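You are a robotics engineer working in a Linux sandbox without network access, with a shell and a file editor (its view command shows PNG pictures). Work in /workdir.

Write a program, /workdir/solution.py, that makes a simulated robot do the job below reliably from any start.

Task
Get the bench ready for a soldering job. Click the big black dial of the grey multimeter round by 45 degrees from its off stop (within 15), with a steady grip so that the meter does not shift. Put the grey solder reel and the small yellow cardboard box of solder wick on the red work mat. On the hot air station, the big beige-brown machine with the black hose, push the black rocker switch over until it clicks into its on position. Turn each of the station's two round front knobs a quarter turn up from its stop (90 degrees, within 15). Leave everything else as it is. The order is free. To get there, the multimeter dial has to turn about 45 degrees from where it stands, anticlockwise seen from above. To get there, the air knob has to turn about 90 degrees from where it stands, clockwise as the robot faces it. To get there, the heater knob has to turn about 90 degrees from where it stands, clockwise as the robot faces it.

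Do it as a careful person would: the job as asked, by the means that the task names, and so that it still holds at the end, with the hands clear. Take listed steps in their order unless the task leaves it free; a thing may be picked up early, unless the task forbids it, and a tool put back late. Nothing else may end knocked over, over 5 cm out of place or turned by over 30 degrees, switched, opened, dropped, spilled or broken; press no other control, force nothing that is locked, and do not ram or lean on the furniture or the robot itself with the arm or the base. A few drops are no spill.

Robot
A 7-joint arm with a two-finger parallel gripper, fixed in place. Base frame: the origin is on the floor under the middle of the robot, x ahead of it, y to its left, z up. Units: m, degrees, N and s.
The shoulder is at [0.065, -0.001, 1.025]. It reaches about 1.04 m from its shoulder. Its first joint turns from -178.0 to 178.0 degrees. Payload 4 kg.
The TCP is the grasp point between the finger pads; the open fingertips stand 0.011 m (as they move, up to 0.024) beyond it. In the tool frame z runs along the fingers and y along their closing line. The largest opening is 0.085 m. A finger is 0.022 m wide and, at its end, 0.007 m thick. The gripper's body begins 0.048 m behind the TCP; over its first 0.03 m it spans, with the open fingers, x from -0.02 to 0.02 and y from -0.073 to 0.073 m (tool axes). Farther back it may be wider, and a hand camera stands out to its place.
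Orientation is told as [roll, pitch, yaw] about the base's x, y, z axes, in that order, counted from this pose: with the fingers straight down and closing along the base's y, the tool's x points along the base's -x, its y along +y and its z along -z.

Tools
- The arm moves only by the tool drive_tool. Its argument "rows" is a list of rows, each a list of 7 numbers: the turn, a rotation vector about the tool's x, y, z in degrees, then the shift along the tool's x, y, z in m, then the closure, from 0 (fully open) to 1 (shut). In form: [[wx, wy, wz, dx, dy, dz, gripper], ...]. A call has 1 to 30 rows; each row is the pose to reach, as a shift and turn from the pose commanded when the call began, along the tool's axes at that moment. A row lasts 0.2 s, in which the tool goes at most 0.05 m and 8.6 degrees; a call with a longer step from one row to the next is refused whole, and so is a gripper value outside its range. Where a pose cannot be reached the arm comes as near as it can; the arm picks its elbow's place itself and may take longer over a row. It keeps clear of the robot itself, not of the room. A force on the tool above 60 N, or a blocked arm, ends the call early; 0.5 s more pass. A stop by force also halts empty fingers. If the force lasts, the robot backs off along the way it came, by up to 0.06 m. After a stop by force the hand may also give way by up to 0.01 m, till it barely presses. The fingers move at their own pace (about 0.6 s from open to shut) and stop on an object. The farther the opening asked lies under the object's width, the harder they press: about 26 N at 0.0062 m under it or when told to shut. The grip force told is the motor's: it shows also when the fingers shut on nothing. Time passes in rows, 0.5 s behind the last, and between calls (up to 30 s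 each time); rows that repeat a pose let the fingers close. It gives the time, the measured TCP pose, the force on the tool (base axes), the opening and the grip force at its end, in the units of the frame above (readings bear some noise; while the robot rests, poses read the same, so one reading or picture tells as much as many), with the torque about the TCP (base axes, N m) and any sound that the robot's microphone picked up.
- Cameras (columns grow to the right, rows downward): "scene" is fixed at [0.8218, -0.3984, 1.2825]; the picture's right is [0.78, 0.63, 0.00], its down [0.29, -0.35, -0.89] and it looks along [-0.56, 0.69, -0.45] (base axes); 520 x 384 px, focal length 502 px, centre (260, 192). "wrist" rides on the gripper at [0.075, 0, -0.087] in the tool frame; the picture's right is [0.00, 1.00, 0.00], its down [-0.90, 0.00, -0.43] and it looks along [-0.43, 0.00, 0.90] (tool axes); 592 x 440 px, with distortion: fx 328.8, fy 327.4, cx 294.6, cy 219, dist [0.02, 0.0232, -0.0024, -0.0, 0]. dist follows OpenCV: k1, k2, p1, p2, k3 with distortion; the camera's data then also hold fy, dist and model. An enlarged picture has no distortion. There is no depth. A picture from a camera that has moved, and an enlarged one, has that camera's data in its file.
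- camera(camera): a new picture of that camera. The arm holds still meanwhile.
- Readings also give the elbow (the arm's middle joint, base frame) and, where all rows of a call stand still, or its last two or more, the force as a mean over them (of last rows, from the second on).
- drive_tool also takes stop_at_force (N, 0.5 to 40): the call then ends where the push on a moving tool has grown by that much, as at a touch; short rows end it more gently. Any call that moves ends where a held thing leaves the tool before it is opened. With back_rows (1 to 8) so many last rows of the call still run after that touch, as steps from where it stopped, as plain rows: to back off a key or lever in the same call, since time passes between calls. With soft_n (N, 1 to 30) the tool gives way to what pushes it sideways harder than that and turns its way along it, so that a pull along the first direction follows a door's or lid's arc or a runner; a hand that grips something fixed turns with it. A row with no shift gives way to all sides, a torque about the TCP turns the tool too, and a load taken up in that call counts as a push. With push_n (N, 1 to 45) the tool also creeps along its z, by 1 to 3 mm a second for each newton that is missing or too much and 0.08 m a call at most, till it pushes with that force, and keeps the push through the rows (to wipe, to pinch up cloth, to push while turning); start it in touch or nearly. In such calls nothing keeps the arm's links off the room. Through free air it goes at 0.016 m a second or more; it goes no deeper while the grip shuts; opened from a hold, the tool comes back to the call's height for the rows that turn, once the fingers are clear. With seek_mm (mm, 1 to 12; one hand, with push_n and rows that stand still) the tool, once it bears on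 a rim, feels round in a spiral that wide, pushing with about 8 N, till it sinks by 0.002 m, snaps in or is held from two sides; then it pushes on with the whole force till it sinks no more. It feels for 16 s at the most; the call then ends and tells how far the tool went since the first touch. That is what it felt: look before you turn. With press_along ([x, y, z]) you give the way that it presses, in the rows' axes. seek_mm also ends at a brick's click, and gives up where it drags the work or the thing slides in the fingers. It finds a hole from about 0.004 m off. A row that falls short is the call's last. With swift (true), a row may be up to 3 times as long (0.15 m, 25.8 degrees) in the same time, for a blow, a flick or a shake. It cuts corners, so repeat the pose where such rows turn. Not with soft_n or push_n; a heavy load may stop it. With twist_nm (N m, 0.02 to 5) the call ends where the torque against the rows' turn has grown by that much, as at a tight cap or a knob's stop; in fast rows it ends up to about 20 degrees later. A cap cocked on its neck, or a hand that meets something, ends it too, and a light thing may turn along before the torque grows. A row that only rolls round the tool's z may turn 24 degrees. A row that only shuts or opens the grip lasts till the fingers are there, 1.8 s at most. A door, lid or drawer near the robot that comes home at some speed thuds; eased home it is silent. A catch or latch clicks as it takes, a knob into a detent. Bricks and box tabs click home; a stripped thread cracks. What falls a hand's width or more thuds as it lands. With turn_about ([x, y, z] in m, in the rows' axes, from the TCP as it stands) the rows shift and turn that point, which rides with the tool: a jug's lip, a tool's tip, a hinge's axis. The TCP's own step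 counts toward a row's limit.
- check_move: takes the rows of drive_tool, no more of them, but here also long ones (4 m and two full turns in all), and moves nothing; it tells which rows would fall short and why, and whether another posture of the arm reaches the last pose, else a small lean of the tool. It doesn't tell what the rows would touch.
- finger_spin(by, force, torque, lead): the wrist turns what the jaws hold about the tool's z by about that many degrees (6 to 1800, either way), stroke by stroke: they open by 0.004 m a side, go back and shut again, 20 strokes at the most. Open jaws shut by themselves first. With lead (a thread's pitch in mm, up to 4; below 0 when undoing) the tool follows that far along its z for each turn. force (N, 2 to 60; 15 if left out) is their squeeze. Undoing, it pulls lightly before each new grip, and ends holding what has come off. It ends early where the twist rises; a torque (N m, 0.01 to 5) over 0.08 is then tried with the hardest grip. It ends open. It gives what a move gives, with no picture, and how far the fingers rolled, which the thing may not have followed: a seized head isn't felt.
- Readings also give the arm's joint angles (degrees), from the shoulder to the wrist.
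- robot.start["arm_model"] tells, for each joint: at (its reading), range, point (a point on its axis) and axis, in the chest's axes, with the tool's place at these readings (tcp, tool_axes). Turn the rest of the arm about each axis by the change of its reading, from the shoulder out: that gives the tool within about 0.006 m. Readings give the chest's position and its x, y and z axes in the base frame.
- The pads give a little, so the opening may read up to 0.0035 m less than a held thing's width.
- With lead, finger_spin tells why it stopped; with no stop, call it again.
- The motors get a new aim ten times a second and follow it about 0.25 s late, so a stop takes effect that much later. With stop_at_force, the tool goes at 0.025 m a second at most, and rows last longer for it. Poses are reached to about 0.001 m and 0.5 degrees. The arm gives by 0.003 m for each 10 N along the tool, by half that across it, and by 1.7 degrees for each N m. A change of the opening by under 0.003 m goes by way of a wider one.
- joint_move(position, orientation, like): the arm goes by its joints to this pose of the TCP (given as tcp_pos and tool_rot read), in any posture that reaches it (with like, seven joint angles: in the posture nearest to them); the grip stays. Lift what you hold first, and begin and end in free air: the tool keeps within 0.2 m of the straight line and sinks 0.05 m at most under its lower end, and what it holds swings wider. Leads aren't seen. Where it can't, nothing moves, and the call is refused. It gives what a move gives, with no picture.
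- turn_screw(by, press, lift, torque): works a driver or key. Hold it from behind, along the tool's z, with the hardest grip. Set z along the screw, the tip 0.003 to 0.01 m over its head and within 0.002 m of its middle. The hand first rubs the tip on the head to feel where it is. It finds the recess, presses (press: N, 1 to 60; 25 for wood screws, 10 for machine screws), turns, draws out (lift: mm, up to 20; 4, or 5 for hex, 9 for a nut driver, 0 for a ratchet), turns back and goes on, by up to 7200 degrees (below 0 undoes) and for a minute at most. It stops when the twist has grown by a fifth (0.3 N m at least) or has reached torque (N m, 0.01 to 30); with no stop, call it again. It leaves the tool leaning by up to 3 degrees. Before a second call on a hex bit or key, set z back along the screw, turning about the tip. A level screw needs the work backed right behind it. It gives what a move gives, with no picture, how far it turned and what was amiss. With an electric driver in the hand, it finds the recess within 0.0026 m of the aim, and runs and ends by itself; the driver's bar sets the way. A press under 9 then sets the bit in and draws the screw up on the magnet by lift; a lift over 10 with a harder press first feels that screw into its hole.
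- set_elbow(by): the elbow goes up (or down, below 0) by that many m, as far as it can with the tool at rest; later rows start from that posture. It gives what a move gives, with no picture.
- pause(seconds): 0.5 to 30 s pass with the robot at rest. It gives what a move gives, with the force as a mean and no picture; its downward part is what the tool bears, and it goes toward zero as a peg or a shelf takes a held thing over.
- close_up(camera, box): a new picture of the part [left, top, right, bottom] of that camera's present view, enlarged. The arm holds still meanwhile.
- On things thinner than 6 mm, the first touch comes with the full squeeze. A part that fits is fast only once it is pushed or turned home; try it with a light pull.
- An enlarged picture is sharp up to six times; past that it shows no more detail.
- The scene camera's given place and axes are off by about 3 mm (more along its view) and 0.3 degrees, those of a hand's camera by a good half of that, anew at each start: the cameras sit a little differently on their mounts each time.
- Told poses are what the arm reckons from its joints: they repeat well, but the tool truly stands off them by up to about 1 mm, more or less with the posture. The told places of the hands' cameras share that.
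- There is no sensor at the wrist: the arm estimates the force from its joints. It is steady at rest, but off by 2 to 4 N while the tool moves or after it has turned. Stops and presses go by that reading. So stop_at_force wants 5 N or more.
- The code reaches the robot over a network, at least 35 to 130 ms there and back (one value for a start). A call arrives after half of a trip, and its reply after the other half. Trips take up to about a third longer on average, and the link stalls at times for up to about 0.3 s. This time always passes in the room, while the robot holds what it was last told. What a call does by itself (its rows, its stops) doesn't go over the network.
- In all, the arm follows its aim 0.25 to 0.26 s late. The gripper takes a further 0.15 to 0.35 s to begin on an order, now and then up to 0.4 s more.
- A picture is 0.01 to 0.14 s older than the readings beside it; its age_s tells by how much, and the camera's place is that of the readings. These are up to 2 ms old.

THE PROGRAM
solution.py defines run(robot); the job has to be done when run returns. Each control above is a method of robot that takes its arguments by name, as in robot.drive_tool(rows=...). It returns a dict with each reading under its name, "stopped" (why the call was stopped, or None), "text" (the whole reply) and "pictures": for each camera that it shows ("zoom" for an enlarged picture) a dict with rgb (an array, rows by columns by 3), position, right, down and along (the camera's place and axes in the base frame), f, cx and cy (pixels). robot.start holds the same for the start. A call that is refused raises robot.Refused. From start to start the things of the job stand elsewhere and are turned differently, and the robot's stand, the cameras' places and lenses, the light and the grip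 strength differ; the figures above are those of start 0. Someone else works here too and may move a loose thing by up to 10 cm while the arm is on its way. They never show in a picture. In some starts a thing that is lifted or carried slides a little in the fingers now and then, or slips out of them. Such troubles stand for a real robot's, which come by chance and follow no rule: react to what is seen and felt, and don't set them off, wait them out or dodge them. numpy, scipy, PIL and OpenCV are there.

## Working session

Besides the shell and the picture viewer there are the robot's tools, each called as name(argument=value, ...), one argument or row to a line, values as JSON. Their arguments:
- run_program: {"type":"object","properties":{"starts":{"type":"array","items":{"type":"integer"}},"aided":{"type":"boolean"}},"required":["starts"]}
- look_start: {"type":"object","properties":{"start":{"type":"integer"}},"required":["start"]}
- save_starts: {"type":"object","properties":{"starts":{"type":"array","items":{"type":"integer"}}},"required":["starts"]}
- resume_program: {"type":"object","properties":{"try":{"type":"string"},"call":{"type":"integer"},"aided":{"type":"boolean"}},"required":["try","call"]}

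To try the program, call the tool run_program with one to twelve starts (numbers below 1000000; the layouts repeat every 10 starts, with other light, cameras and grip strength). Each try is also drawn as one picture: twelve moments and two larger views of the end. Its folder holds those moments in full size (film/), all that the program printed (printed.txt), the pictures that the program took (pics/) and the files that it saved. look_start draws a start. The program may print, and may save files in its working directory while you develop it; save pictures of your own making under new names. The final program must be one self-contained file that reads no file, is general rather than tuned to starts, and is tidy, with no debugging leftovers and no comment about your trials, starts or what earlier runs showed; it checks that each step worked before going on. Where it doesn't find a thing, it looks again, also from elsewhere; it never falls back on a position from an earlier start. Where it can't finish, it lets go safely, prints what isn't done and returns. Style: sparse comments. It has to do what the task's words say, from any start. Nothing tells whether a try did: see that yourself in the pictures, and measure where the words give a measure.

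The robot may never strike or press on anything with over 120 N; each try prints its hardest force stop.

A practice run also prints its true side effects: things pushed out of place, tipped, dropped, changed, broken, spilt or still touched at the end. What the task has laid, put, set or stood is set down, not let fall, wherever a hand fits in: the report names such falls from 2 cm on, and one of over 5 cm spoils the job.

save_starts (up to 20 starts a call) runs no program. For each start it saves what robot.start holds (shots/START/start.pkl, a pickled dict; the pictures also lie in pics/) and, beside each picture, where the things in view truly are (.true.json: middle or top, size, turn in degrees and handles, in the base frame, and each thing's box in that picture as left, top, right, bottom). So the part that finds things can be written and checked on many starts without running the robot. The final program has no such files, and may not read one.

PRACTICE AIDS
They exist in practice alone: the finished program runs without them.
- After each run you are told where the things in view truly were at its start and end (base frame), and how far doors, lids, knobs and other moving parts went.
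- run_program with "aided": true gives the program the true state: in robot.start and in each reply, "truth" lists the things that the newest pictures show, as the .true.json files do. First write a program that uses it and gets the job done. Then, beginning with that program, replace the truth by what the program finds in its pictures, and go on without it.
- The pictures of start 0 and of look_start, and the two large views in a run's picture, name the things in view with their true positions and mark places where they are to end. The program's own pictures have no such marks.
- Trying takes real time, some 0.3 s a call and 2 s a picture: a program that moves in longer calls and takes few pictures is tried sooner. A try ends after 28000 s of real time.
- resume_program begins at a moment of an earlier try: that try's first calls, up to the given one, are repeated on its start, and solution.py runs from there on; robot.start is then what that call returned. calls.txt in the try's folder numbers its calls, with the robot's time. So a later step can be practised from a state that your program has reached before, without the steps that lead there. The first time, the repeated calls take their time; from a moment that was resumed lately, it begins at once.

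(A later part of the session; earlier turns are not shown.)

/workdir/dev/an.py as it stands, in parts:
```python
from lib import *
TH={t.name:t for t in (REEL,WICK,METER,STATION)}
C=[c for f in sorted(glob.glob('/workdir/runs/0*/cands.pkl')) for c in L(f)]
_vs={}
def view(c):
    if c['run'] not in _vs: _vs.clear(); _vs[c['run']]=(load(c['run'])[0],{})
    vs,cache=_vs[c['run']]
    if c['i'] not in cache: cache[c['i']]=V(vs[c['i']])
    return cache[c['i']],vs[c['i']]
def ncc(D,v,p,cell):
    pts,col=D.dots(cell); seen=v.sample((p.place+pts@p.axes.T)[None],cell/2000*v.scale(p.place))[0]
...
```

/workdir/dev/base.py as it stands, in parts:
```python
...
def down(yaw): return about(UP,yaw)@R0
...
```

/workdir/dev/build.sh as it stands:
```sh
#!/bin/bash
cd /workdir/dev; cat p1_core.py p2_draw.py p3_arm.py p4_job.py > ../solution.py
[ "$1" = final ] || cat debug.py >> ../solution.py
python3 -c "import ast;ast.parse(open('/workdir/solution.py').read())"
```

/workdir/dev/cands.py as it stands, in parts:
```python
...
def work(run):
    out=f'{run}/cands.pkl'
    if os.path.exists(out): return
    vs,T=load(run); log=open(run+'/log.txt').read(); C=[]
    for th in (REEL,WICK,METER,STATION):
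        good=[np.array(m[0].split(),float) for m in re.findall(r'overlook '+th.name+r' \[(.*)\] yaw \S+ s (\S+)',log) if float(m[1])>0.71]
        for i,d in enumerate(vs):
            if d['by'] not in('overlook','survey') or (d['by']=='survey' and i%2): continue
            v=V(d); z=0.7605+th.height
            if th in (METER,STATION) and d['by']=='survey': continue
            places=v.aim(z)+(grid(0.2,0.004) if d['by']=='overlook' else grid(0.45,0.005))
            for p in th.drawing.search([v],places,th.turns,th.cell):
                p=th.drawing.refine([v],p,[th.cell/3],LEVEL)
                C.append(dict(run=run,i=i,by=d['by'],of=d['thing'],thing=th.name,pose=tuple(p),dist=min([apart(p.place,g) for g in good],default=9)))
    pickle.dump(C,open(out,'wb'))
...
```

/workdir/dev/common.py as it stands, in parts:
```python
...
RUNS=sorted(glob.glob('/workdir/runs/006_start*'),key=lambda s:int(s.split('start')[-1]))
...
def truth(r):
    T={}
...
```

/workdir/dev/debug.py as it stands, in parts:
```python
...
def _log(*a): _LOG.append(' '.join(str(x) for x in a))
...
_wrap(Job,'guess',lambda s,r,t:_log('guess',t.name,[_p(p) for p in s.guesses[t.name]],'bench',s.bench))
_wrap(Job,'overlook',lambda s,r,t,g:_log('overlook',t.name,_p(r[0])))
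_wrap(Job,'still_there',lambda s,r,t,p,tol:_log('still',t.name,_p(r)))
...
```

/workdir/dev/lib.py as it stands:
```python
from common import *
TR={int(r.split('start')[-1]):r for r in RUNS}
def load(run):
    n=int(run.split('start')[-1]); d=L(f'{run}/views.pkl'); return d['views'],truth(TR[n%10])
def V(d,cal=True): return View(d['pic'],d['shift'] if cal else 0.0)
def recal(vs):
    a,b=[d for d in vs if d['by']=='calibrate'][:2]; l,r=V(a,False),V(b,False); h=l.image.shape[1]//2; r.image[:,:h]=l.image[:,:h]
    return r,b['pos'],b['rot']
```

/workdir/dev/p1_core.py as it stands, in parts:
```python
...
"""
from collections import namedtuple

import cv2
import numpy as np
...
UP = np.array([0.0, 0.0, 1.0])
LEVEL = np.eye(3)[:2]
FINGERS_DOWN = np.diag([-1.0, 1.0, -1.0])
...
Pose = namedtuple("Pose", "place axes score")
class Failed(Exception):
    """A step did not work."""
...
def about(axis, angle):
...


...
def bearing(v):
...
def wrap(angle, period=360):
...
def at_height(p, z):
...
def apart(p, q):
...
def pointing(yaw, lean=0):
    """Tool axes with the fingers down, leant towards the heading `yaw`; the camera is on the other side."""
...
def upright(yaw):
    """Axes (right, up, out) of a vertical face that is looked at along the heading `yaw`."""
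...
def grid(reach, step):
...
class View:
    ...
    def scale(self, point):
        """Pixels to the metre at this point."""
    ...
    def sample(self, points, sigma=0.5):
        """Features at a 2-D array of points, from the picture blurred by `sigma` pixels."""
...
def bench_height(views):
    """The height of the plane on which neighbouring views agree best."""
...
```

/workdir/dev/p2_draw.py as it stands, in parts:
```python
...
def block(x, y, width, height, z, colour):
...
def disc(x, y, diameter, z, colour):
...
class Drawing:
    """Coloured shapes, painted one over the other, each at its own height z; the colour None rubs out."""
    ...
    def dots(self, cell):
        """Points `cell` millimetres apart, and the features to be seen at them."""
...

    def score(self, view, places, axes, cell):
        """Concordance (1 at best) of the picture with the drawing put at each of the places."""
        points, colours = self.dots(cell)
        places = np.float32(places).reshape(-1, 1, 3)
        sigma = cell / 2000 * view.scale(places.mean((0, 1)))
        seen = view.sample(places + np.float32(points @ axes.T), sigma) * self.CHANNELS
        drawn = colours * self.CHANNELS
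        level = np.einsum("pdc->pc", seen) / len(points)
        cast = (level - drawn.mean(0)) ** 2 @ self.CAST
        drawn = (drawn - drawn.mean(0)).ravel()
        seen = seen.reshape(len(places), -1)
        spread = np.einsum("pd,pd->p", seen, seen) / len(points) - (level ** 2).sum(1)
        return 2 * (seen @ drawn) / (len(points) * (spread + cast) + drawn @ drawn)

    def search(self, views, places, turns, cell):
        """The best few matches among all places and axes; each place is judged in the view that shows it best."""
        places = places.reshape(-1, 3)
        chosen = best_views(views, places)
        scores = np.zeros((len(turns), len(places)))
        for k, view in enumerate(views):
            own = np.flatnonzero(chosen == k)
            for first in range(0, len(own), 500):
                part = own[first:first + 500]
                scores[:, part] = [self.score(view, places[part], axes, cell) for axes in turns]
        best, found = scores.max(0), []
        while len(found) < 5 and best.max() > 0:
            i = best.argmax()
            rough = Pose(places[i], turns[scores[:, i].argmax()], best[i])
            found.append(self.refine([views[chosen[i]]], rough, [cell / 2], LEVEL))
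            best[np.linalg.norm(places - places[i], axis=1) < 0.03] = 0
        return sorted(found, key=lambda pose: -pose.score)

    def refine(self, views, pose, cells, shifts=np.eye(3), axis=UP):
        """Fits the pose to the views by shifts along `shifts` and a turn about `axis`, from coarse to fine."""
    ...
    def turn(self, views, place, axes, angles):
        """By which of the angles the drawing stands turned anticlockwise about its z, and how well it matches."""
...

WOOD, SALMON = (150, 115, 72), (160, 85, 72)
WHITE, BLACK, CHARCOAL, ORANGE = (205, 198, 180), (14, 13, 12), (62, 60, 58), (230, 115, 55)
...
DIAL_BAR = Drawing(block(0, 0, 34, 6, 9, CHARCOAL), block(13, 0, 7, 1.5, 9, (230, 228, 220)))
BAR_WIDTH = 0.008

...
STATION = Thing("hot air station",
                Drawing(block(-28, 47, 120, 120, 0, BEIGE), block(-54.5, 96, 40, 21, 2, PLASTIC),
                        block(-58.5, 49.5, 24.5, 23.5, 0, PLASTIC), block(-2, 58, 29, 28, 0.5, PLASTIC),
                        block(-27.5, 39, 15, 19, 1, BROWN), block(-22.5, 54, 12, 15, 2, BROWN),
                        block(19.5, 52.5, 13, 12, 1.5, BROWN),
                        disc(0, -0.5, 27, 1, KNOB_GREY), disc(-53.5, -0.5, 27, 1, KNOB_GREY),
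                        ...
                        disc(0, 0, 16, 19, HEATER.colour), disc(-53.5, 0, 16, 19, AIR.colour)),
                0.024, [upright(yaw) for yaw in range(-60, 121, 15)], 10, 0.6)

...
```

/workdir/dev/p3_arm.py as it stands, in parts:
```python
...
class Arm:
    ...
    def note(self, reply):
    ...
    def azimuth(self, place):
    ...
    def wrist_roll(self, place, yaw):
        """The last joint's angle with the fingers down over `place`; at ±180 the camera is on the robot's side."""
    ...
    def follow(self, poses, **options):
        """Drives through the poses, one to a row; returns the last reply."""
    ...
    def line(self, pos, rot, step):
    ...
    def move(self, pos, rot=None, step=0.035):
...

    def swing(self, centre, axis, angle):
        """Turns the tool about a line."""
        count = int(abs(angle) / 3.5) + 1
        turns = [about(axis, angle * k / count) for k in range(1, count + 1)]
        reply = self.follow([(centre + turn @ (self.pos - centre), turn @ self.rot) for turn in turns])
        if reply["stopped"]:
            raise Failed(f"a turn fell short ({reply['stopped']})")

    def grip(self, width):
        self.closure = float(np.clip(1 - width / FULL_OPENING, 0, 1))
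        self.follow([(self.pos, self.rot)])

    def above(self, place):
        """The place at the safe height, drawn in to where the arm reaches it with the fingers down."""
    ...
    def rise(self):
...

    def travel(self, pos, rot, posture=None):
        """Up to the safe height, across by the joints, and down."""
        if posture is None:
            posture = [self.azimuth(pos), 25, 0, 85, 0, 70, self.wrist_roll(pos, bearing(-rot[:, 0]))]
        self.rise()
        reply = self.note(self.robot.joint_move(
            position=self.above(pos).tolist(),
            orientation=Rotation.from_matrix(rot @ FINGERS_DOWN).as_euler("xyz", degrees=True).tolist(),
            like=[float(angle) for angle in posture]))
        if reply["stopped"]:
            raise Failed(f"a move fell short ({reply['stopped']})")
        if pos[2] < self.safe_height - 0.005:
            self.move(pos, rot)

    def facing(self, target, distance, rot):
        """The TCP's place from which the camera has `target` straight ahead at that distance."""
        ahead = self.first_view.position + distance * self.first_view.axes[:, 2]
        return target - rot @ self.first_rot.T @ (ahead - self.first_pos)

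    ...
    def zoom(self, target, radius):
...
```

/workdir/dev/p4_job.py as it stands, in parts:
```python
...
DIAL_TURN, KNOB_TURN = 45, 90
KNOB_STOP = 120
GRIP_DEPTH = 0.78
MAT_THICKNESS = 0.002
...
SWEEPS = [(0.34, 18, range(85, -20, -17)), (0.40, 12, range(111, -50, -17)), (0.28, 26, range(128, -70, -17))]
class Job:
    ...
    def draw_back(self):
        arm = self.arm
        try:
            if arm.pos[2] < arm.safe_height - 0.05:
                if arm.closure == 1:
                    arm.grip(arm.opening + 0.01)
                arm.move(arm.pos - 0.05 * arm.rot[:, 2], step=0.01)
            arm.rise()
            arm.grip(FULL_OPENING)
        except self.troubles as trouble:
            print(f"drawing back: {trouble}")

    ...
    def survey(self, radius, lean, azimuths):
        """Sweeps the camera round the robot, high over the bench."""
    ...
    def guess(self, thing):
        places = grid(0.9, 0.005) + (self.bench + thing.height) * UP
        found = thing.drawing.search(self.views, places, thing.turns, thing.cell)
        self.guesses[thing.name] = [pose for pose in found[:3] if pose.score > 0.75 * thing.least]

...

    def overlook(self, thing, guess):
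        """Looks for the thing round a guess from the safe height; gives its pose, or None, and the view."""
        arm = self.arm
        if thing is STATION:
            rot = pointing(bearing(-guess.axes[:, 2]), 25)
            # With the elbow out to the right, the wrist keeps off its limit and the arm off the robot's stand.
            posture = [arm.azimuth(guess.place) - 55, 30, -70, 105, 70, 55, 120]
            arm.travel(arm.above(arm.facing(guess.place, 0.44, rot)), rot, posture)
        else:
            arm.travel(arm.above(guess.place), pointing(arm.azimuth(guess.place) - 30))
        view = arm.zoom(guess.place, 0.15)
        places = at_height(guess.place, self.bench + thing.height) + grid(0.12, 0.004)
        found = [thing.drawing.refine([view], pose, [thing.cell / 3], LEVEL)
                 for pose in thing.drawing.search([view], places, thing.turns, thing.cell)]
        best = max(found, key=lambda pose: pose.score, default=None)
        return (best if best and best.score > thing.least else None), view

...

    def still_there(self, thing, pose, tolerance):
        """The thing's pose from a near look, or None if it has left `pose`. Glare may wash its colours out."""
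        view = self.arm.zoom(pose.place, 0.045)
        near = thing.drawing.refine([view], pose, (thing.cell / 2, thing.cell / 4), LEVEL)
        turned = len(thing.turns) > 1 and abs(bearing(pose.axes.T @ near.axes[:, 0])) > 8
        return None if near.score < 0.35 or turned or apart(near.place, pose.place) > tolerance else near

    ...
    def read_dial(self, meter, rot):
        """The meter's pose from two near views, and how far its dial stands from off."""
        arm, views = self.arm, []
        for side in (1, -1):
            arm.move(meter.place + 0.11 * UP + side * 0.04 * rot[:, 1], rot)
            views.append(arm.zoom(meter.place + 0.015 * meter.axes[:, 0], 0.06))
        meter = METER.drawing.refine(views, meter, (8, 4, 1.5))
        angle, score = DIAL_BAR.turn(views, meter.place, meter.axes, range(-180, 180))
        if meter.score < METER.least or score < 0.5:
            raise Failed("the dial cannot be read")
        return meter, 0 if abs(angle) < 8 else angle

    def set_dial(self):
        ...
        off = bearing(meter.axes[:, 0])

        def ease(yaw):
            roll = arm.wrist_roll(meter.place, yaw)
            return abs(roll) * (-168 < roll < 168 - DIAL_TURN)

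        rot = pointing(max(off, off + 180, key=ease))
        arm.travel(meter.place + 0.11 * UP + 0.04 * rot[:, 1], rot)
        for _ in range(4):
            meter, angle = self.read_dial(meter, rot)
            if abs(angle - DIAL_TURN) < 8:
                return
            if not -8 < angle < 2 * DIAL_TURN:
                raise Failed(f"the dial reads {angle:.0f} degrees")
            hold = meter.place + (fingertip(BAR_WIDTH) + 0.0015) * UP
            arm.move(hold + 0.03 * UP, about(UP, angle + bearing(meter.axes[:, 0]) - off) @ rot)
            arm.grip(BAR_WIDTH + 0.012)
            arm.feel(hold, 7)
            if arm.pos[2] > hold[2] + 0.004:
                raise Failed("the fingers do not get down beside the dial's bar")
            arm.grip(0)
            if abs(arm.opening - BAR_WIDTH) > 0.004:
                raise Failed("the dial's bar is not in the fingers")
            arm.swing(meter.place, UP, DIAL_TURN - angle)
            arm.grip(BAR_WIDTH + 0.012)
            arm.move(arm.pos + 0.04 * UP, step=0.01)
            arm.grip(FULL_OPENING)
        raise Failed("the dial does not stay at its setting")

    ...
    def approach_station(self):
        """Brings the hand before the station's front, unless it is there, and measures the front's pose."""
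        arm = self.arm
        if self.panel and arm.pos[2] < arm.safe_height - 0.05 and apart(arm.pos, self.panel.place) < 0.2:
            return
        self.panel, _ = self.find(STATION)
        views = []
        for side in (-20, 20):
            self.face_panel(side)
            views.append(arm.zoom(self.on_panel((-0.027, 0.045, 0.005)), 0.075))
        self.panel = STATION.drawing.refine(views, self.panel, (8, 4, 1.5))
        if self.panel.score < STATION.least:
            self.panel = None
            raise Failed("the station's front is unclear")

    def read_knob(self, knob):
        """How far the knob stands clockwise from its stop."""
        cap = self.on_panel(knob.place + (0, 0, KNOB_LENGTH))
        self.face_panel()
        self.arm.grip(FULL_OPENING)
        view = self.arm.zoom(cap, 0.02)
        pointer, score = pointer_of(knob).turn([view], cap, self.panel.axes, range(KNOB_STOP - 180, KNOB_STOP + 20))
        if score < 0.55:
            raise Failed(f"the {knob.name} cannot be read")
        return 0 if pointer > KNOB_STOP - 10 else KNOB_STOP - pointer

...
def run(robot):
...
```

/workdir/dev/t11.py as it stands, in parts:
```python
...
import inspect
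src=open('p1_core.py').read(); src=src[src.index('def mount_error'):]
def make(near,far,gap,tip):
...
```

```bash
cd /workdir/dev; cp p2_draw.py p2_old.txt; python3 - <<'E'
s=open('p2_draw.py').read()
# scoring
old=s[s.index('    def score(self'):s.index('    def search(self')]
new='''    def compare(self, view, places, axes, cell):
        """The features seen with the drawing put at each of the places, and those drawn."""
        points, colours = self.dots(cell)
        places = np.float32(places).reshape(-1, 1, 3)
        sigma = cell / 2000 * view.scale(places.mean((0, 1)))
        return view.sample(places + np.float32(points @ axes.T), sigma) * self.CHANNELS, colours * self.CHANNELS

    def score(self, view, places, axes, cell):
        """Concordance (1 at best) of the picture with the drawing, for each of the places."""
        seen, drawn = self.compare(view, places, axes, cell)
        count = len(drawn)
        level = np.einsum("pdc->pc", seen) / count
        cast = (level - drawn.mean(0)) ** 2 @ self.CAST
        drawn = (drawn - drawn.mean(0)).ravel()
        seen = seen.reshape(len(seen), -1)
        spread = np.einsum("pd,pd->p", seen, seen) / count - (level ** 2).sum(1)
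        return 2 * (seen @ drawn) / (count * (spread + cast) + drawn @ drawn)

    def judge(self, view, pose, cell):
        """Scores a fitted pose half by the pattern of light and dark alone, which outlasts glare."""
        seen, drawn = self.compare(view, pose.place, pose.axes, cell)
        pattern = np.corrcoef(seen[0, :, 0], drawn[:, 0])[0, 1] if np.ptp(seen[0, :, 0]) else 0
        return pose._replace(score=(pose.score + pattern) / 2)

'''
s=s.replace(old,new)
s=s.replace('''            found.append(self.refine([views[chosen[i]]], rough, [cell / 2], LEVEL))
''','''            view = views[chosen[i]]
            found.append(self.judge(view, self.refine([view], rough, (cell / 2, cell / 3), LEVEL), cell / 3))
''')
old=s[s.index('WOOD, SALMON'):s.index('BAR_WIDTH = ')]
new='''WOOD, SALMON, SHADE = (150, 115, 72), (160, 85, 72), (115, 85, 62)
WHITE, BLACK, CHARCOAL, ORANGE = (230, 220, 195), (14, 12, 10), (88, 88, 84), (233, 150, 100)
BEIGE, BROWN, KNOB_GREY, PLASTIC = (100, 84, 64), (60, 42, 34), (52, 45, 37), (37, 28, 23)

# height: of the drawing's origin over the bench; reach: how far off the arm can work on it;
# cell: the grain of the search; least: the score that confirms it.
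Thing = namedtuple("Thing", "name drawing height reach turns cell least size", defaults=[None])

REEL = Thing("solder reel",
             Drawing(disc(0, 0, 41, 0, SHADE), disc(0, 0, 39, 0, (90, 86, 81)), disc(0, 0, 15.5, 0, BLACK)),
             0.037, 0.7, [np.eye(3)], 5, 0.8, (0.039, 0.039))
WICK = Thing("solder wick box",
             Drawing(block(0, 0, 45, 55, 0, SHADE), block(0, 0, 40, 50, 0, WHITE),
                     block(-4.7, 0.5, 27.5, 45.5, 0, (218, 202, 60)), block(13.5, 0.5, 6.5, 45.5, 0, (122, 115, 102))),
             0.018, 0.7, [about(UP, yaw) for yaw in range(0, 360, 30)], 6, 0.65, (0.040, 0.050))

# The meter's face, from the middle of the dial's disc, with x towards the off stop.
METER = Thing("multimeter",
              Drawing(block(15, 0, 128, 72, -4, (75, 77, 72)), block(15, 0, 120, 61, -3, (145, 151, 141)),
                      disc(0, 0, 37, 0, CHARCOAL), block(54.5, 0, 28, 47, -2, (245, 242, 228)),
                      block(29, 20, 8.5, 10, 1, ORANGE), block(29, -20, 8.5, 10, 1, ORANGE),
                      block(-40, -20, 20, 10, 5, (147, 88, 87)), block(-40, 0, 20, 10, 5, CHARCOAL)),
              0.040, 0.75, [about(UP, yaw) for yaw in range(0, 360, 20)], 10, 0.68)
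DIAL_BAR = Drawing(block(0, 0, 34, 6, 9, CHARCOAL), block(13, 0, 7, 1.5, 9, (230, 228, 220)))
'''
s=s.replace(old,new)
s=s.replace("0.024, [upright(yaw) for yaw in range(-60, 121, 15)], 10, 0.6)","0.024, 0.85, [upright(yaw) for yaw in range(-60, 121, 15)], 10, 0.68)")
open('p2_draw.py','w').write(s)

s=open('p3_arm.py').read()
old=s[s.index('    def swing('):s.index('    def grip(')]
new='''    def swing(self, centre, axis, angle, push=0):
        """Turns the tool about a line; a push along the fingers is built up first and kept on the way."""
        count = int(abs(angle) / 3.5) + 1
        turns = [about(axis, angle * max(k, 0) / count) for k in range(-7 if push else 1, count + 1)]
        reply = self.follow([(centre + turn @ (self.pos - centre), turn @ self.rot) for turn in turns],
                            **({"push_n": push} if push else {}))
        if reply["stopped"]:
            raise Failed(f"a turn fell short ({reply['stopped']})")

'''
s=s.replace(old,new)
old=s[s.index('    def travel('):s.index('    def facing(')]
new='''    def cross(self, pos, rot, posture=None):
        if posture is None:
            posture = [self.azimuth(pos), 25, 0, 85, 0, 70, self.wrist_roll(pos, bearing(-rot[:, 0]))]
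        reply = self.note(self.robot.joint_move(
            position=self.above(pos).tolist(),
            orientation=Rotation.from_matrix(rot @ FINGERS_DOWN).as_euler("xyz", degrees=True).tolist(),
            like=[float(angle) for angle in posture]))
        if reply["stopped"]:
            raise Failed(f"a move fell short ({reply['stopped']})")

    def travel(self, pos, rot, posture=None):
        """Up to the safe height, across by the joints, in two legs if need be, and down."""
        self.rise()
        try:
            self.cross(pos, rot, posture)
        except self.robot.Refused:
            halfway = (self.pos + self.above(pos)) / 2
            self.cross(halfway, pointing(self.azimuth(halfway) + 180))
            self.cross(pos, rot, posture)
        if pos[2] < self.safe_height - 0.005:
            self.move(pos, rot)

'''
s=s.replace(old,new)
open('p3_arm.py','w').write(s)

s=open('p4_job.py').read()
s=s.replace('''                arm.move(arm.pos - 0.05 * arm.rot[:, 2], step=0.01)
''','''                arm.follow(arm.line(arm.pos - 0.05 * arm.rot[:, 2], arm.rot, 0.01))
''')
s=s.replace('''        places = grid(0.9, 0.005) + (self.bench + thing.height) * UP
        found = thing.drawing.search(self.views, places, thing.turns, thing.cell)
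''','''        around = grid(thing.reach, 0.005)
        places = at_height(self.arm.base, self.bench + thing.height) + around[np.linalg.norm(around, axis=2) < thing.reach]
        found = thing.drawing.search(self.views, places, thing.turns, thing.cell)
''')
old=s[s.index('    def overlook('):s.index('    def still_there(')]
new='''    def overlook(self, thing, guess, aside):
        """Looks for the thing round a guess from the safe height; gives its pose, or None, and the view."""
        arm = self.arm
        if thing is STATION:
            rot = pointing(bearing(-guess.axes[:, 2]) - 15 * aside, 25)
            # With the elbow out to the right, the wrist keeps off its limit and the arm off the robot's stand.
            posture = [arm.azimuth(guess.place) - 55, 30, -70, 105, 70, 55, 120]
            arm.travel(arm.above(arm.facing(guess.place, 0.44, rot)), rot, posture)
        else:
            arm.travel(arm.above(guess.place), pointing(arm.azimuth(guess.place) - 30 - 90 * aside))
        view = arm.zoom(guess.place, 0.15)
        places = at_height(guess.place, self.bench + thing.height) + grid(0.12, 0.004)
        found = thing.drawing.search([view], places, thing.turns, thing.cell)
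        return (found[0] if found and found[0].score > thing.least else None), view

    def find(self, thing):
        """Confirms the thing where it was last seen, from a second side if need be, or else sweeps the bench again."""
        for sweep in [None, *SWEEPS]:
            if sweep:
                self.survey(*sweep)
                self.guess(thing)
            for aside, guess in product((False, True), self.guesses[thing.name]):
                pose, view = self.overlook(thing, guess, aside)
                if pose:
                    self.guesses[thing.name] = [pose]
                    return pose, view
        raise Failed(f"the {thing.name} is nowhere to be seen")

'''
s=s.replace(old,new)
s=s.replace("arm.swing(meter.place, UP, DIAL_TURN - angle)","# Pressed onto the bench, the meter does not turn along with its dial.\n            arm.swing(meter.place, UP, DIAL_TURN - angle, push=10)")
s=s.replace("if meter.score < METER.least or score < 0.5:","if meter.score < CLEAR or score < CLEAR:")
s=s.replace("if self.panel.score < STATION.least:","if self.panel.score < CLEAR:")
s=s.replace("if score < 0.55:","if score < CLEAR:")
s=s.replace("GRIP_DEPTH = 0.78","CLEAR = 0.55\nGRIP_DEPTH = 0.78")
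open('p4_job.py','w').write(s)
s=open('p1_core.py').read()
s=s.replace("from collections import namedtuple\n","from collections import namedtuple\nfrom itertools import product\n")
open('p1_core.py','w').write(s)
s=open('debug.py').read()
s=s.replace("lambda s,r,t,g:_log('overlook'","lambda s,r,t,g,a:_log('overlook'")
open('debug.py','w').write(s)
s=open('cands.py').read()
s=s.replace("                p=th.drawing.refine([v],p,[th.cell/3],LEVEL)\n","").replace("float(m[1])>0.71]","float(m[1])>0.71 or th is METER]")
s=s.replace("            if d['by'] not in('overlook','survey') or (d['by']=='survey' and i%2): continue\n","            if d['by']!='overlook' or i>41: continue\n")
open('cands.py','w').write(s)
E
rm ../runs/*/cands.pkl; time OMP_NUM_THREADS=1 OPENBLAS_NUM_THREADS=1 python3 cands.py
cat > t2.py <<'E'
from an import *
for name in TH:
    cs=[c for c in C if c['thing']==name]
    pos=[c for c in cs if c['dist']<0.006 and c['of']==name]; neg=[c for c in cs if c['dist']>0.035]
    f=lambda c:f"{c['run'][-12:]} v{c['i']} {np.round(c['pose'][0][:2],2)} s{c['pose'][2]:.2f}"
    print('==',name,len(pos),len(neg))
    print(' +',[f(c) for c in sorted(pos,key=lambda c:c['pose'][2])[:3]])
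    print(' -',[f(c) for c in sorted(neg,key=lambda c:-c['pose'][2])[:4]])
E
python3 t2.py
```

```text
== solder reel 63 817
 + ['011_start107 v11 [0.26 0.31] s0.92', '011_start108 v18 [0.16 0.32] s0.92', '011_start108 v15 [0.15 0.32] s0.92']
 - ['s/010_start3 v24 [0.45 0.64] s0.71', 's/010_start2 v38 [0.44 0.71] s0.71', 's/010_start4 v24 [0.44 0.64] s0.71', 's/010_start1 v24 [0.52 0.72] s0.70']
== solder wick box 80 779
 + ['011_start107 v33 [0.4  0.26] s0.81', 's/008_start2 v16 [0.21 0.39] s0.82', 's/010_start2 v18 [0.21 0.39] s0.82']
 - ['s/010_start2 v17 [0.66 0.11] s0.42', '011_start107 v41 [0.81 0.32] s0.38', 's/008_start2 v16 [0.24 0.48] s0.35', 's/010_start2 v10 [0.24 0.48] s0.35']
== multimeter 16 907
 + ['011_start107 v19 [0.61 0.01] s0.82', 's/008_start1 v17 [ 0.74 -0.03] s0.86', 's/010_start1 v19 [0.68 0.01] s0.87']
 - ['011_start108 v21 [0.46 0.48] s0.58', 's/010_start2 v34 [0.49 0.46] s0.58', 's/008_start1 v22 [0.56 0.46] s0.57', '011_start100 v18 [0.49 0.52] s0.57']
== hot air station 18 908
 + ['011_start109 v26 [0.48 0.48] s0.85', '011_start107 v24 [0.48 0.55] s0.85', 's/010_start2 v34 [0.48 0.55] s0.85']
 - ['s/008_start2 v12 [0.27 0.25] s0.61', 's/008_start2 v12 [0.27 0.25] s0.61', 's/008_start2 v12 [0.27 0.25] s0.61', '011_start100 v15 [0.19 0.33] s0.60']
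real	3m47.626s
user	7m28.746s
sys	0m1.186s
```

```bash
cd /workdir/dev; sed -i 's/6, 0.65, (0.040/6, 0.62, (0.040/; s/range(0, 360, 20)\], 10, 0.68)/range(0, 360, 20)], 10, 0.7)/; s/range(-60, 121, 15)\], 10, 0.68)/range(-60, 121, 15)], 10, 0.72)/' p2_draw.py
cat > sv.py <<'E'
from lib import *
import re
from multiprocessing import Pool
cv2.setNumThreads(1)
def work(run):
    vs,T=load(run); log=open(run+'/log.txt').read(); out=run[-12:]
    views=[V(d) for d in vs[:7]]; bench=bench_height(views); base=np.array([0.065,0,0])
    for th in (REEL,WICK,METER,STATION):
        m=re.search(r'overlook '+th.name+r' \[(.*)\] yaw',log)
        if not m: continue
        g=np.array(m[1].split(),float); around=grid(th.reach,0.005)
        f=th.drawing.search(views,at_height(base,bench+th.height)+around[np.linalg.norm(around,axis=2)<th.reach],th.turns,th.cell)
        out+=f' | {th.name[:8]} '+' '.join(f"{p.score:.2f}{'*' if apart(p.place,g)<0.025 else ''}" for p in f[:2])
    out+='\n     '; lines=log.split('\n'); near=[]
    for l in lines:
        if l.startswith('view'): near.append(V(vs[int(l.split()[1])]))
        m=re.match(r'(still solder reel|still solder wick box|dial|panel) \[(.*)\] yaw (\S+)',l)
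        if not m: continue
        pl=np.array(m[2].split(),float); yaw=float(m[3])
        if m[1]=='dial':
            p=METER.drawing.refine(near[-2:],Pose(pl,about(UP,yaw),0),(8,4,1.5)); a,s=DIAL_BAR.turn(near[-2:],p.place,p.axes,range(-10,60)); e=f' a{a} {s:.2f}'
        elif m[1]=='panel': p=STATION.drawing.refine(near[-2:],Pose(pl,upright(yaw+90),0),(8,4,1.5)); e=''
        else:
            th=REEL if 'reel' in m[1] else WICK; p=th.drawing.refine(near[-1:],Pose(pl,about(UP,yaw),0),(th.cell/2,th.cell/4),LEVEL); e=''
        if np.linalg.norm(p.place-pl)>0.0007 or p.score<0.7 or m[1]=='dial' and s<0.7: out+=f"{m[1][-4:]} {np.round((p.place-pl)*1000,1)} {p.score:.2f}{e}; "
    return out
if __name__=='__main__':
    runs=[r[:-10] for r in sorted(glob.glob(sys.argv[1]+'/views.pkl'))]
    with Pool(2) as p: print('\n'.join(p.map(work,runs,1)))
E
time OMP_NUM_THREADS=1 OPENBLAS_NUM_THREADS=1 python3 sv.py '/workdir/runs/01*'
```

```text
s/010_start1 | solder r 0.90* 0.62 | solder w 0.81* 0.30 | multimet 0.79* 0.54 | hot air  0.79* 0.46
     dial [ 1.2  1.  -1.4] 0.78 a0 0.68; dial [ 1.5  1.1 -1.4] 0.75 a45 0.72; anel [-16.6 -67.   46. ] 0.18; anel [-9.2 -5.3  5.6] 0.23; 
s/010_start2 | solder r 0.96* 0.55 | solder w 0.88* 0.33 | multimet 0.83* 0.55 | hot air  0.84* 0.47
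     dial [ 1.6  1.1 -1.9] 0.79 a0 0.70; dial [ 1.3  1.  -0.9] 0.74 a45 0.74; anel [10.1 20.6 -6.5] 0.12; anel [ 0.4  0.7 -0.2] 0.79; 
s/010_start3 | solder r 0.95* 0.60 | solder w 0.88* 0.34 | multimet 0.84* 0.49 | hot air  0.81* 0.43
      box [ 0.  -0.1  0. ] 0.69;  box [ 0.1 -0.1  0. ] 0.69; dial [ 1.5  1.1 -1.3] 0.77 a0 0.67; dial [ 1.3  0.9 -1.4] 0.73 a45 0.68; anel [ -6.8 -11.9  11.3] 0.10; anel [ 1.   4.4 -3. ] 0.28; 
s/010_start4 | solder r 0.96* 0.56 | solder w 0.82* 0.33 | multimet 0.82* 0.53 | hot air  0.80* 0.42
      box [ 0.1 -0.1  0. ] 0.69; dial [ 1.2  0.9 -1.2] 0.78 a0 0.69; dial [ 1.3  0.9 -1.3] 0.75 a45 0.71; anel [12.6 31.5 -0.9] 0.12; anel [ 2.3  5.6 -3.8] 0.28; 
s/010_start6 | solder r 0.91* 0.60 | solder w 0.87* 0.34 | multimet 0.86* 0.54 | hot air  0.73* 0.47
     dial [ 1.   0.8 -0.8] 0.76 a0 0.63; dial [ 1.   0.7 -0.8] 0.73 a45 0.64; anel [ 22.7  40.3 -16.5] 0.12; anel [ 1.   4.  -2.2] 0.27; 
011_start100 | solder r 0.96* 0.63 | solder w 0.85* 0.79* | multimet 0.86* 0.58 | hot air  0.73* 0.46
     dial [ 1.3  1.1 -1.7] 0.80 a0 0.75; dial [ 1.6  1.2 -1.8] 0.78 a45 0.74; anel [12.  27.3 -7.5] 0.14; anel [-0.6  3.6 -0.9] 0.27; 
011_start105 | solder r 0.96* 0.67 | solder w 0.88* 0.31 | multimet 0.85* 0.53 | hot air  0.82* 0.47
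     dial [ 1.1  0.8 -0.7] 0.76 a0 0.65; dial [ 1.4  1.  -1.7] 0.72 a45 0.67; anel [ -60.  -121.8   84.1] 0.19; anel [ 15.4  17.6 -13.6] 0.28; 
011_start107 | solder r 0.93* 0.64 | solder w 0.87* 0.30 | multimet 0.81* 0.57 | hot air  0.82* 0.47
      box [-0.  0.  0.] 0.64; dial [ 1.8  1.5 -1.5] 0.76 a0 0.69; dial [ 1.9  1.5 -1.9] 0.72 a45 0.71; anel [ 76.5  79.7 -34.4] 0.17; anel [-0.3  2.7 -1.3] 0.27; 
011_start108 | solder r 0.92* 0.54 | solder w 0.84* 0.32 | multimet 0.85* 0.53 | hot air  0.82* 0.44
     dial [ 1.2  0.9 -1. ] 0.76 a0 0.61; dial [ 0.8  0.6 -0.3] 0.72 a45 0.62; anel [15.6 32.1 -3.2] 0.12; anel [ 0.4  3.5 -1.7] 0.25; 
011_start109 | solder r 0.94* 0.57 | solder w 0.84* 0.31 | multimet 0.83* 0.57 | hot air  0.81* 0.42
      box [0.  0.1 0. ] 0.61; dial [ 1.4  1.  -1.4] 0.80 a0 0.76; dial [ 1.5  1.4 -2.3] 0.78 a30 0.74; dial [ 1.2  1.2 -1.1] 0.75 a44 0.79; anel [-16.4 -26.9  20.1] 0.08; anel [-3.5  0.6  0.6] 0.27; 
real	1m37.670s
user	3m1.659s
sys	0m5.069s
```

```bash
cd /workdir/dev; python3 - <<'E'
s=open('p2_draw.py').read()
s=s.replace("block(15, 0, 120, 61, -3, (145, 151, 141))","block(15, 0, 140, 61, -3, (145, 151, 141))")
s=s.replace("block(54.5, 0, 28, 47, -2,","block(54.9, 0, 30, 48, -2,")
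s=s.replace("block(29, 20, 8.5, 10, 1, ORANGE), block(29, -20, 8.5, 10, 1, ORANGE)","block(29, 20, 8, 11, 1, ORANGE), block(29, -20, 8, 11, 1, ORANGE)")
s=s.replace("block(-40, -20, 20, 10, 5, (147, 88, 87)), block(-40, 0, 20, 10, 5, CHARCOAL)","block(-46, -20, 20, 11, 5, (155, 70, 72)), block(-46, 0, 20, 11, 5, (70, 68, 66))")
s=s.replace("block(0, 0, 34, 6, 9, CHARCOAL)","block(0, 0, 34, 6, 9, (62, 60, 58))")
open('p2_draw.py','w').write(s)
E
cat > t.py <<'E'
from lib import *
import re
E=[]
for run in sorted(glob.glob('/workdir/runs/01*')):
    vs,T=load(run); lines=open(run+'/log.txt').read().split('\n'); near=[]
    for l in lines:
        if l.startswith('view'): near.append(vs[int(l.split()[1])])
        m=re.match(r'dial \[(.*)\] yaw (\S+)',l)
        if m:
            pl=np.array(m[1].split(),float); views=[V(d) for d in near[-2:]]
            p=METER.drawing.refine(views,Pose(pl+0.002,about(UP,float(m[2])),0),(8,4,1.5)); a,s=DIAL_BAR.turn(views,p.place,p.axes,range(-10,60))
            t=np.array(T['multimeter dial']['middle']); E.append([pl-t,p.place-t]); print(run[-12:],np.round((pl-t)*1000,1),np.round((p.place-t)*1000,1),round(bearing(p.axes[:,0]),1),round(p.score,2),a,round(s,2)); break
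print(np.round(np.mean(E,0)*1000,1))
E
python3 t.py
```

```text
Traceback (most recent call last):
  File "/workdir/dev/t.py", line 12, in <module>
    t=np.array(T['multimeter dial']['middle']); E.append([pl-t,p.place-t]); print(run[-12:],np.round((pl-t)*1000,1),np.round((p.place-t)*1000,1),round(bearing(p.axes[:,0]),1),round(p.score,2),a,round(s,2)); break
               ~~~~~~~~~~~~~~~~~~~~^^^^^^^^^^
KeyError: 'middle'
```

```bash
cd /workdir/dev; python3 -c "
from lib import *
print(truth(RUNS[0])['multimeter dial'])" | cut -c1-300; sed -i "s/\['middle'\]/[[k for k in T['multimeter dial'] if k in ('pos','position','centre','center','at','place')][0]]/" t.py; python3 t.py
```

```text
{'name': 'multimeter dial', 'centre': [0.577, 0.047, 0.801], 'handles': [[0.577, 0.047, 0.805]], 'moves': 'turns', 'axis': [0.0, 0.0, 1.0], 'pivot': [0.577, 0.047, 0.8], 'now': 0.0, 'shut_open': [0.0, 225.0]}
s/010_start1 [-1.1  0.1  0.6] [ 0.8  1.4 -3. ] 39.7 0.84 0 0.73
s/010_start2 [-1.6 -0.6  0.5] [ 0.4  0.6 -3. ] 39.6 0.84 1 0.76
s/010_start3 [ 1.  -1.6 -0.6] [ 2.4 -0.8 -3. ] 39.8 0.82 0 0.8
s/010_start4 [-1.8 -0.8 -0.1] [-0.   0.2 -3.1] 39.7 0.83 0 0.79
s/010_start6 [-0.6  0.5 -0.3] [ 1.   1.5 -3.1] 39.6 0.81 0 0.76
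011_start100 [-1.4 -0.8 -0.4] [ 0.5  0.6 -3.9] 39.7 0.85 0 0.79
011_start105 [-0.5  0.4 -0.4] [ 1.1  1.3 -2.7] 39.7 0.81 0 0.81
011_start107 [-1.7  1.  -0.2] [ 0.5  2.5 -3.2] 39.8 0.83 0 0.67
011_start108 [ 0.8  1.2 -0.6] [ 2.2  2.  -3. ] 39.8 0.81 0 0.71
011_start109 [ 0.5 -0.2 -1.1] [ 2.4  0.9 -4. ] 39.3 0.86 0 0.78
[[-0.6 -0.1 -0.3]
 [ 1.1  1.  -3.2]]
```

```bash
cd /workdir/dev; cat > t3.py <<'E'
from lib import *
import re
S=[]
for run in sorted(glob.glob('/workdir/runs/01*')):
    vs,T=load(run); lines=open(run+'/log.txt').read().split('\n'); near=[]
    for l in lines:
        if l.startswith('view'): near.append(vs[int(l.split()[1])])
        m=re.match(r'dial \[(.*)\] yaw (\S+)',l)
        if m:
            S.append(([V(d) for d in near[-2:]],Pose(np.array(m[1].split(),float)+(0.0006,0.0001,0),about(UP,float(m[2])),0),np.array(T['multimeter dial']['centre']))); break
def make(p):
    by,bh,bz,dd,dx,dw,dh,dz,ox,oy,ow,oh,oz,px,py,ph,pz=p
    return Drawing(block(15,0,128,72,bz-1,(75,77,72)),block(15,by,140,bh,bz,(145,151,141)),disc(0,0,dd,0,CHARCOAL),block(dx,0,dw,dh,dz,(245,242,228)),
      block(ox,oy,ow,oh,oz,ORANGE),block(ox,-oy,ow,oh,oz,ORANGE),block(px,-py,20,ph,pz,(155,70,72)),block(px,0,20,ph,pz,(70,68,66)))
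p=np.array([0,61,-3,37,54.9,30,48,-2,29,20,8,11,1,-46,20,11,5.])
def sc(p):
    D=make(p); return np.mean([D.score(v,P.place,P.axes,1.5) for vs,P,_ in S for v in vs])
best=sc(p)
for step in (2,1,1,0.5,0.5):
    for k in range(1,len(p)):
        for s in (step,-step):
            while True:
                q=p.copy(); q[k]+=s; b=sc(q)
                if b>best+2e-4: p,best=q,b
                else: break
print(best,p.tolist()); D=make(p)
E=np.array([D.refine(vs,P._replace(place=P.place+0.002),(8,4,1.5)).place-t for vs,P,t in S])*1000; print(E.mean(0),E.std(0))
E
python3 t3.py
```

```text
0.84915686 [0.0, 60.5, -3.0, 39.0, 57.4, 36.0, 53.0, -4.5, 29.0, 20.0, 10.0, 11.0, -2.0, -44.0, 19.0, 14.0, 2.0]
[ 0.40674422  0.30366156 -2.2577828 ] [0.82916428 0.90670452 0.38405435]
```

```bash
cd /workdir/dev; python3 - <<'E'
s=open('p2_draw.py').read()
old=s[s.index('              Drawing(block(15, 0, 128'):s.index('              0.040, 0.75')]
s=s.replace(old,'''              Drawing(block(15, 0, 128, 72, -6, (75, 77, 72)), block(15, 0, 140, 60.5, -5, (145, 151, 141)),
                      disc(0, 0, 39, -2, CHARCOAL), block(57.4, 0, 36, 53, -6.5, (245, 242, 228)),
                      block(29, 20, 10, 11, -4, ORANGE), block(29, -20, 10, 11, -4, ORANGE),
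                      block(-44, -19, 20, 14, 0, (155, 70, 72)), block(-44, 0, 20, 14, 0, (70, 68, 66))),
''')
open('p2_draw.py','w').write(s)
s=open('p4_job.py').read()
s=s.replace('''        for _ in range(4):
            meter, angle = self.read_dial(meter, rot)
            if abs(angle - DIAL_TURN) < 8:
                return
''','''        start = meter
        for _ in range(4):
            meter, angle = self.read_dial(meter, rot)
            if abs(angle - DIAL_TURN) < 8:
                if apart(meter.place, start.place) > 0.01 or abs(wrap(bearing(meter.axes[:, 0]) - off)) > 8:
                    print("the multimeter has shifted")
                return
''')
open('p4_job.py','w').write(s)
E
python3 t.py | tail -12; OMP_NUM_THREADS=1 OPENBLAS_NUM_THREADS=1 python3 sv.py '/workdir/runs/01*' | grep -o 'multimet[^|]*' | xargs; ./build.sh
```

```text
s/010_start1 [-1.1  0.1  0.6] [-0.3  0.3  1.3] 39.6 0.86 0 0.71
s/010_start2 [-1.6 -0.6  0.5] [-0.8 -0.5  1.4] 39.6 0.86 0 0.75
s/010_start3 [ 1.  -1.6 -0.6] [ 1.3 -2.   1.3] 39.7 0.84 0 0.76
s/010_start4 [-1.8 -0.8 -0.1] [-1.2 -0.9  1.5] 39.7 0.85 1 0.75
s/010_start6 [-0.6  0.5 -0.3] [-0.2  0.3  1.4] 39.5 0.84 1 0.75
011_start100 [-1.4 -0.8 -0.4] [-0.6 -0.6  0.5] 39.8 0.87 1 0.77
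011_start105 [-0.5  0.4 -0.4] [-0.1  0.2  1.4] 39.5 0.83 1 0.77
011_start107 [-1.7  1.  -0.2] [-0.7  1.3  1.4] 39.8 0.85 1 0.65
011_start108 [ 0.8  1.2 -0.6] [1.  0.8 1.4] 39.7 0.84 0 0.69
011_start109 [ 0.5 -0.2 -1.1] [ 1.2 -0.2  0.2] 39.4 0.88 0 0.76
[[-0.6 -0.1 -0.3]
 [-0.  -0.2  1.2]]
multimet 0.83* 0.60 multimet 0.87* 0.60 multimet 0.86* 0.55 multimet 0.85* 0.57 multimet 0.89* 0.57 multimet 0.89* 0.62 multimet 0.87* 0.60 multimet 0.84* 0.62 multimet 0.87* 0.58 multimet 0.86* 0.59
```

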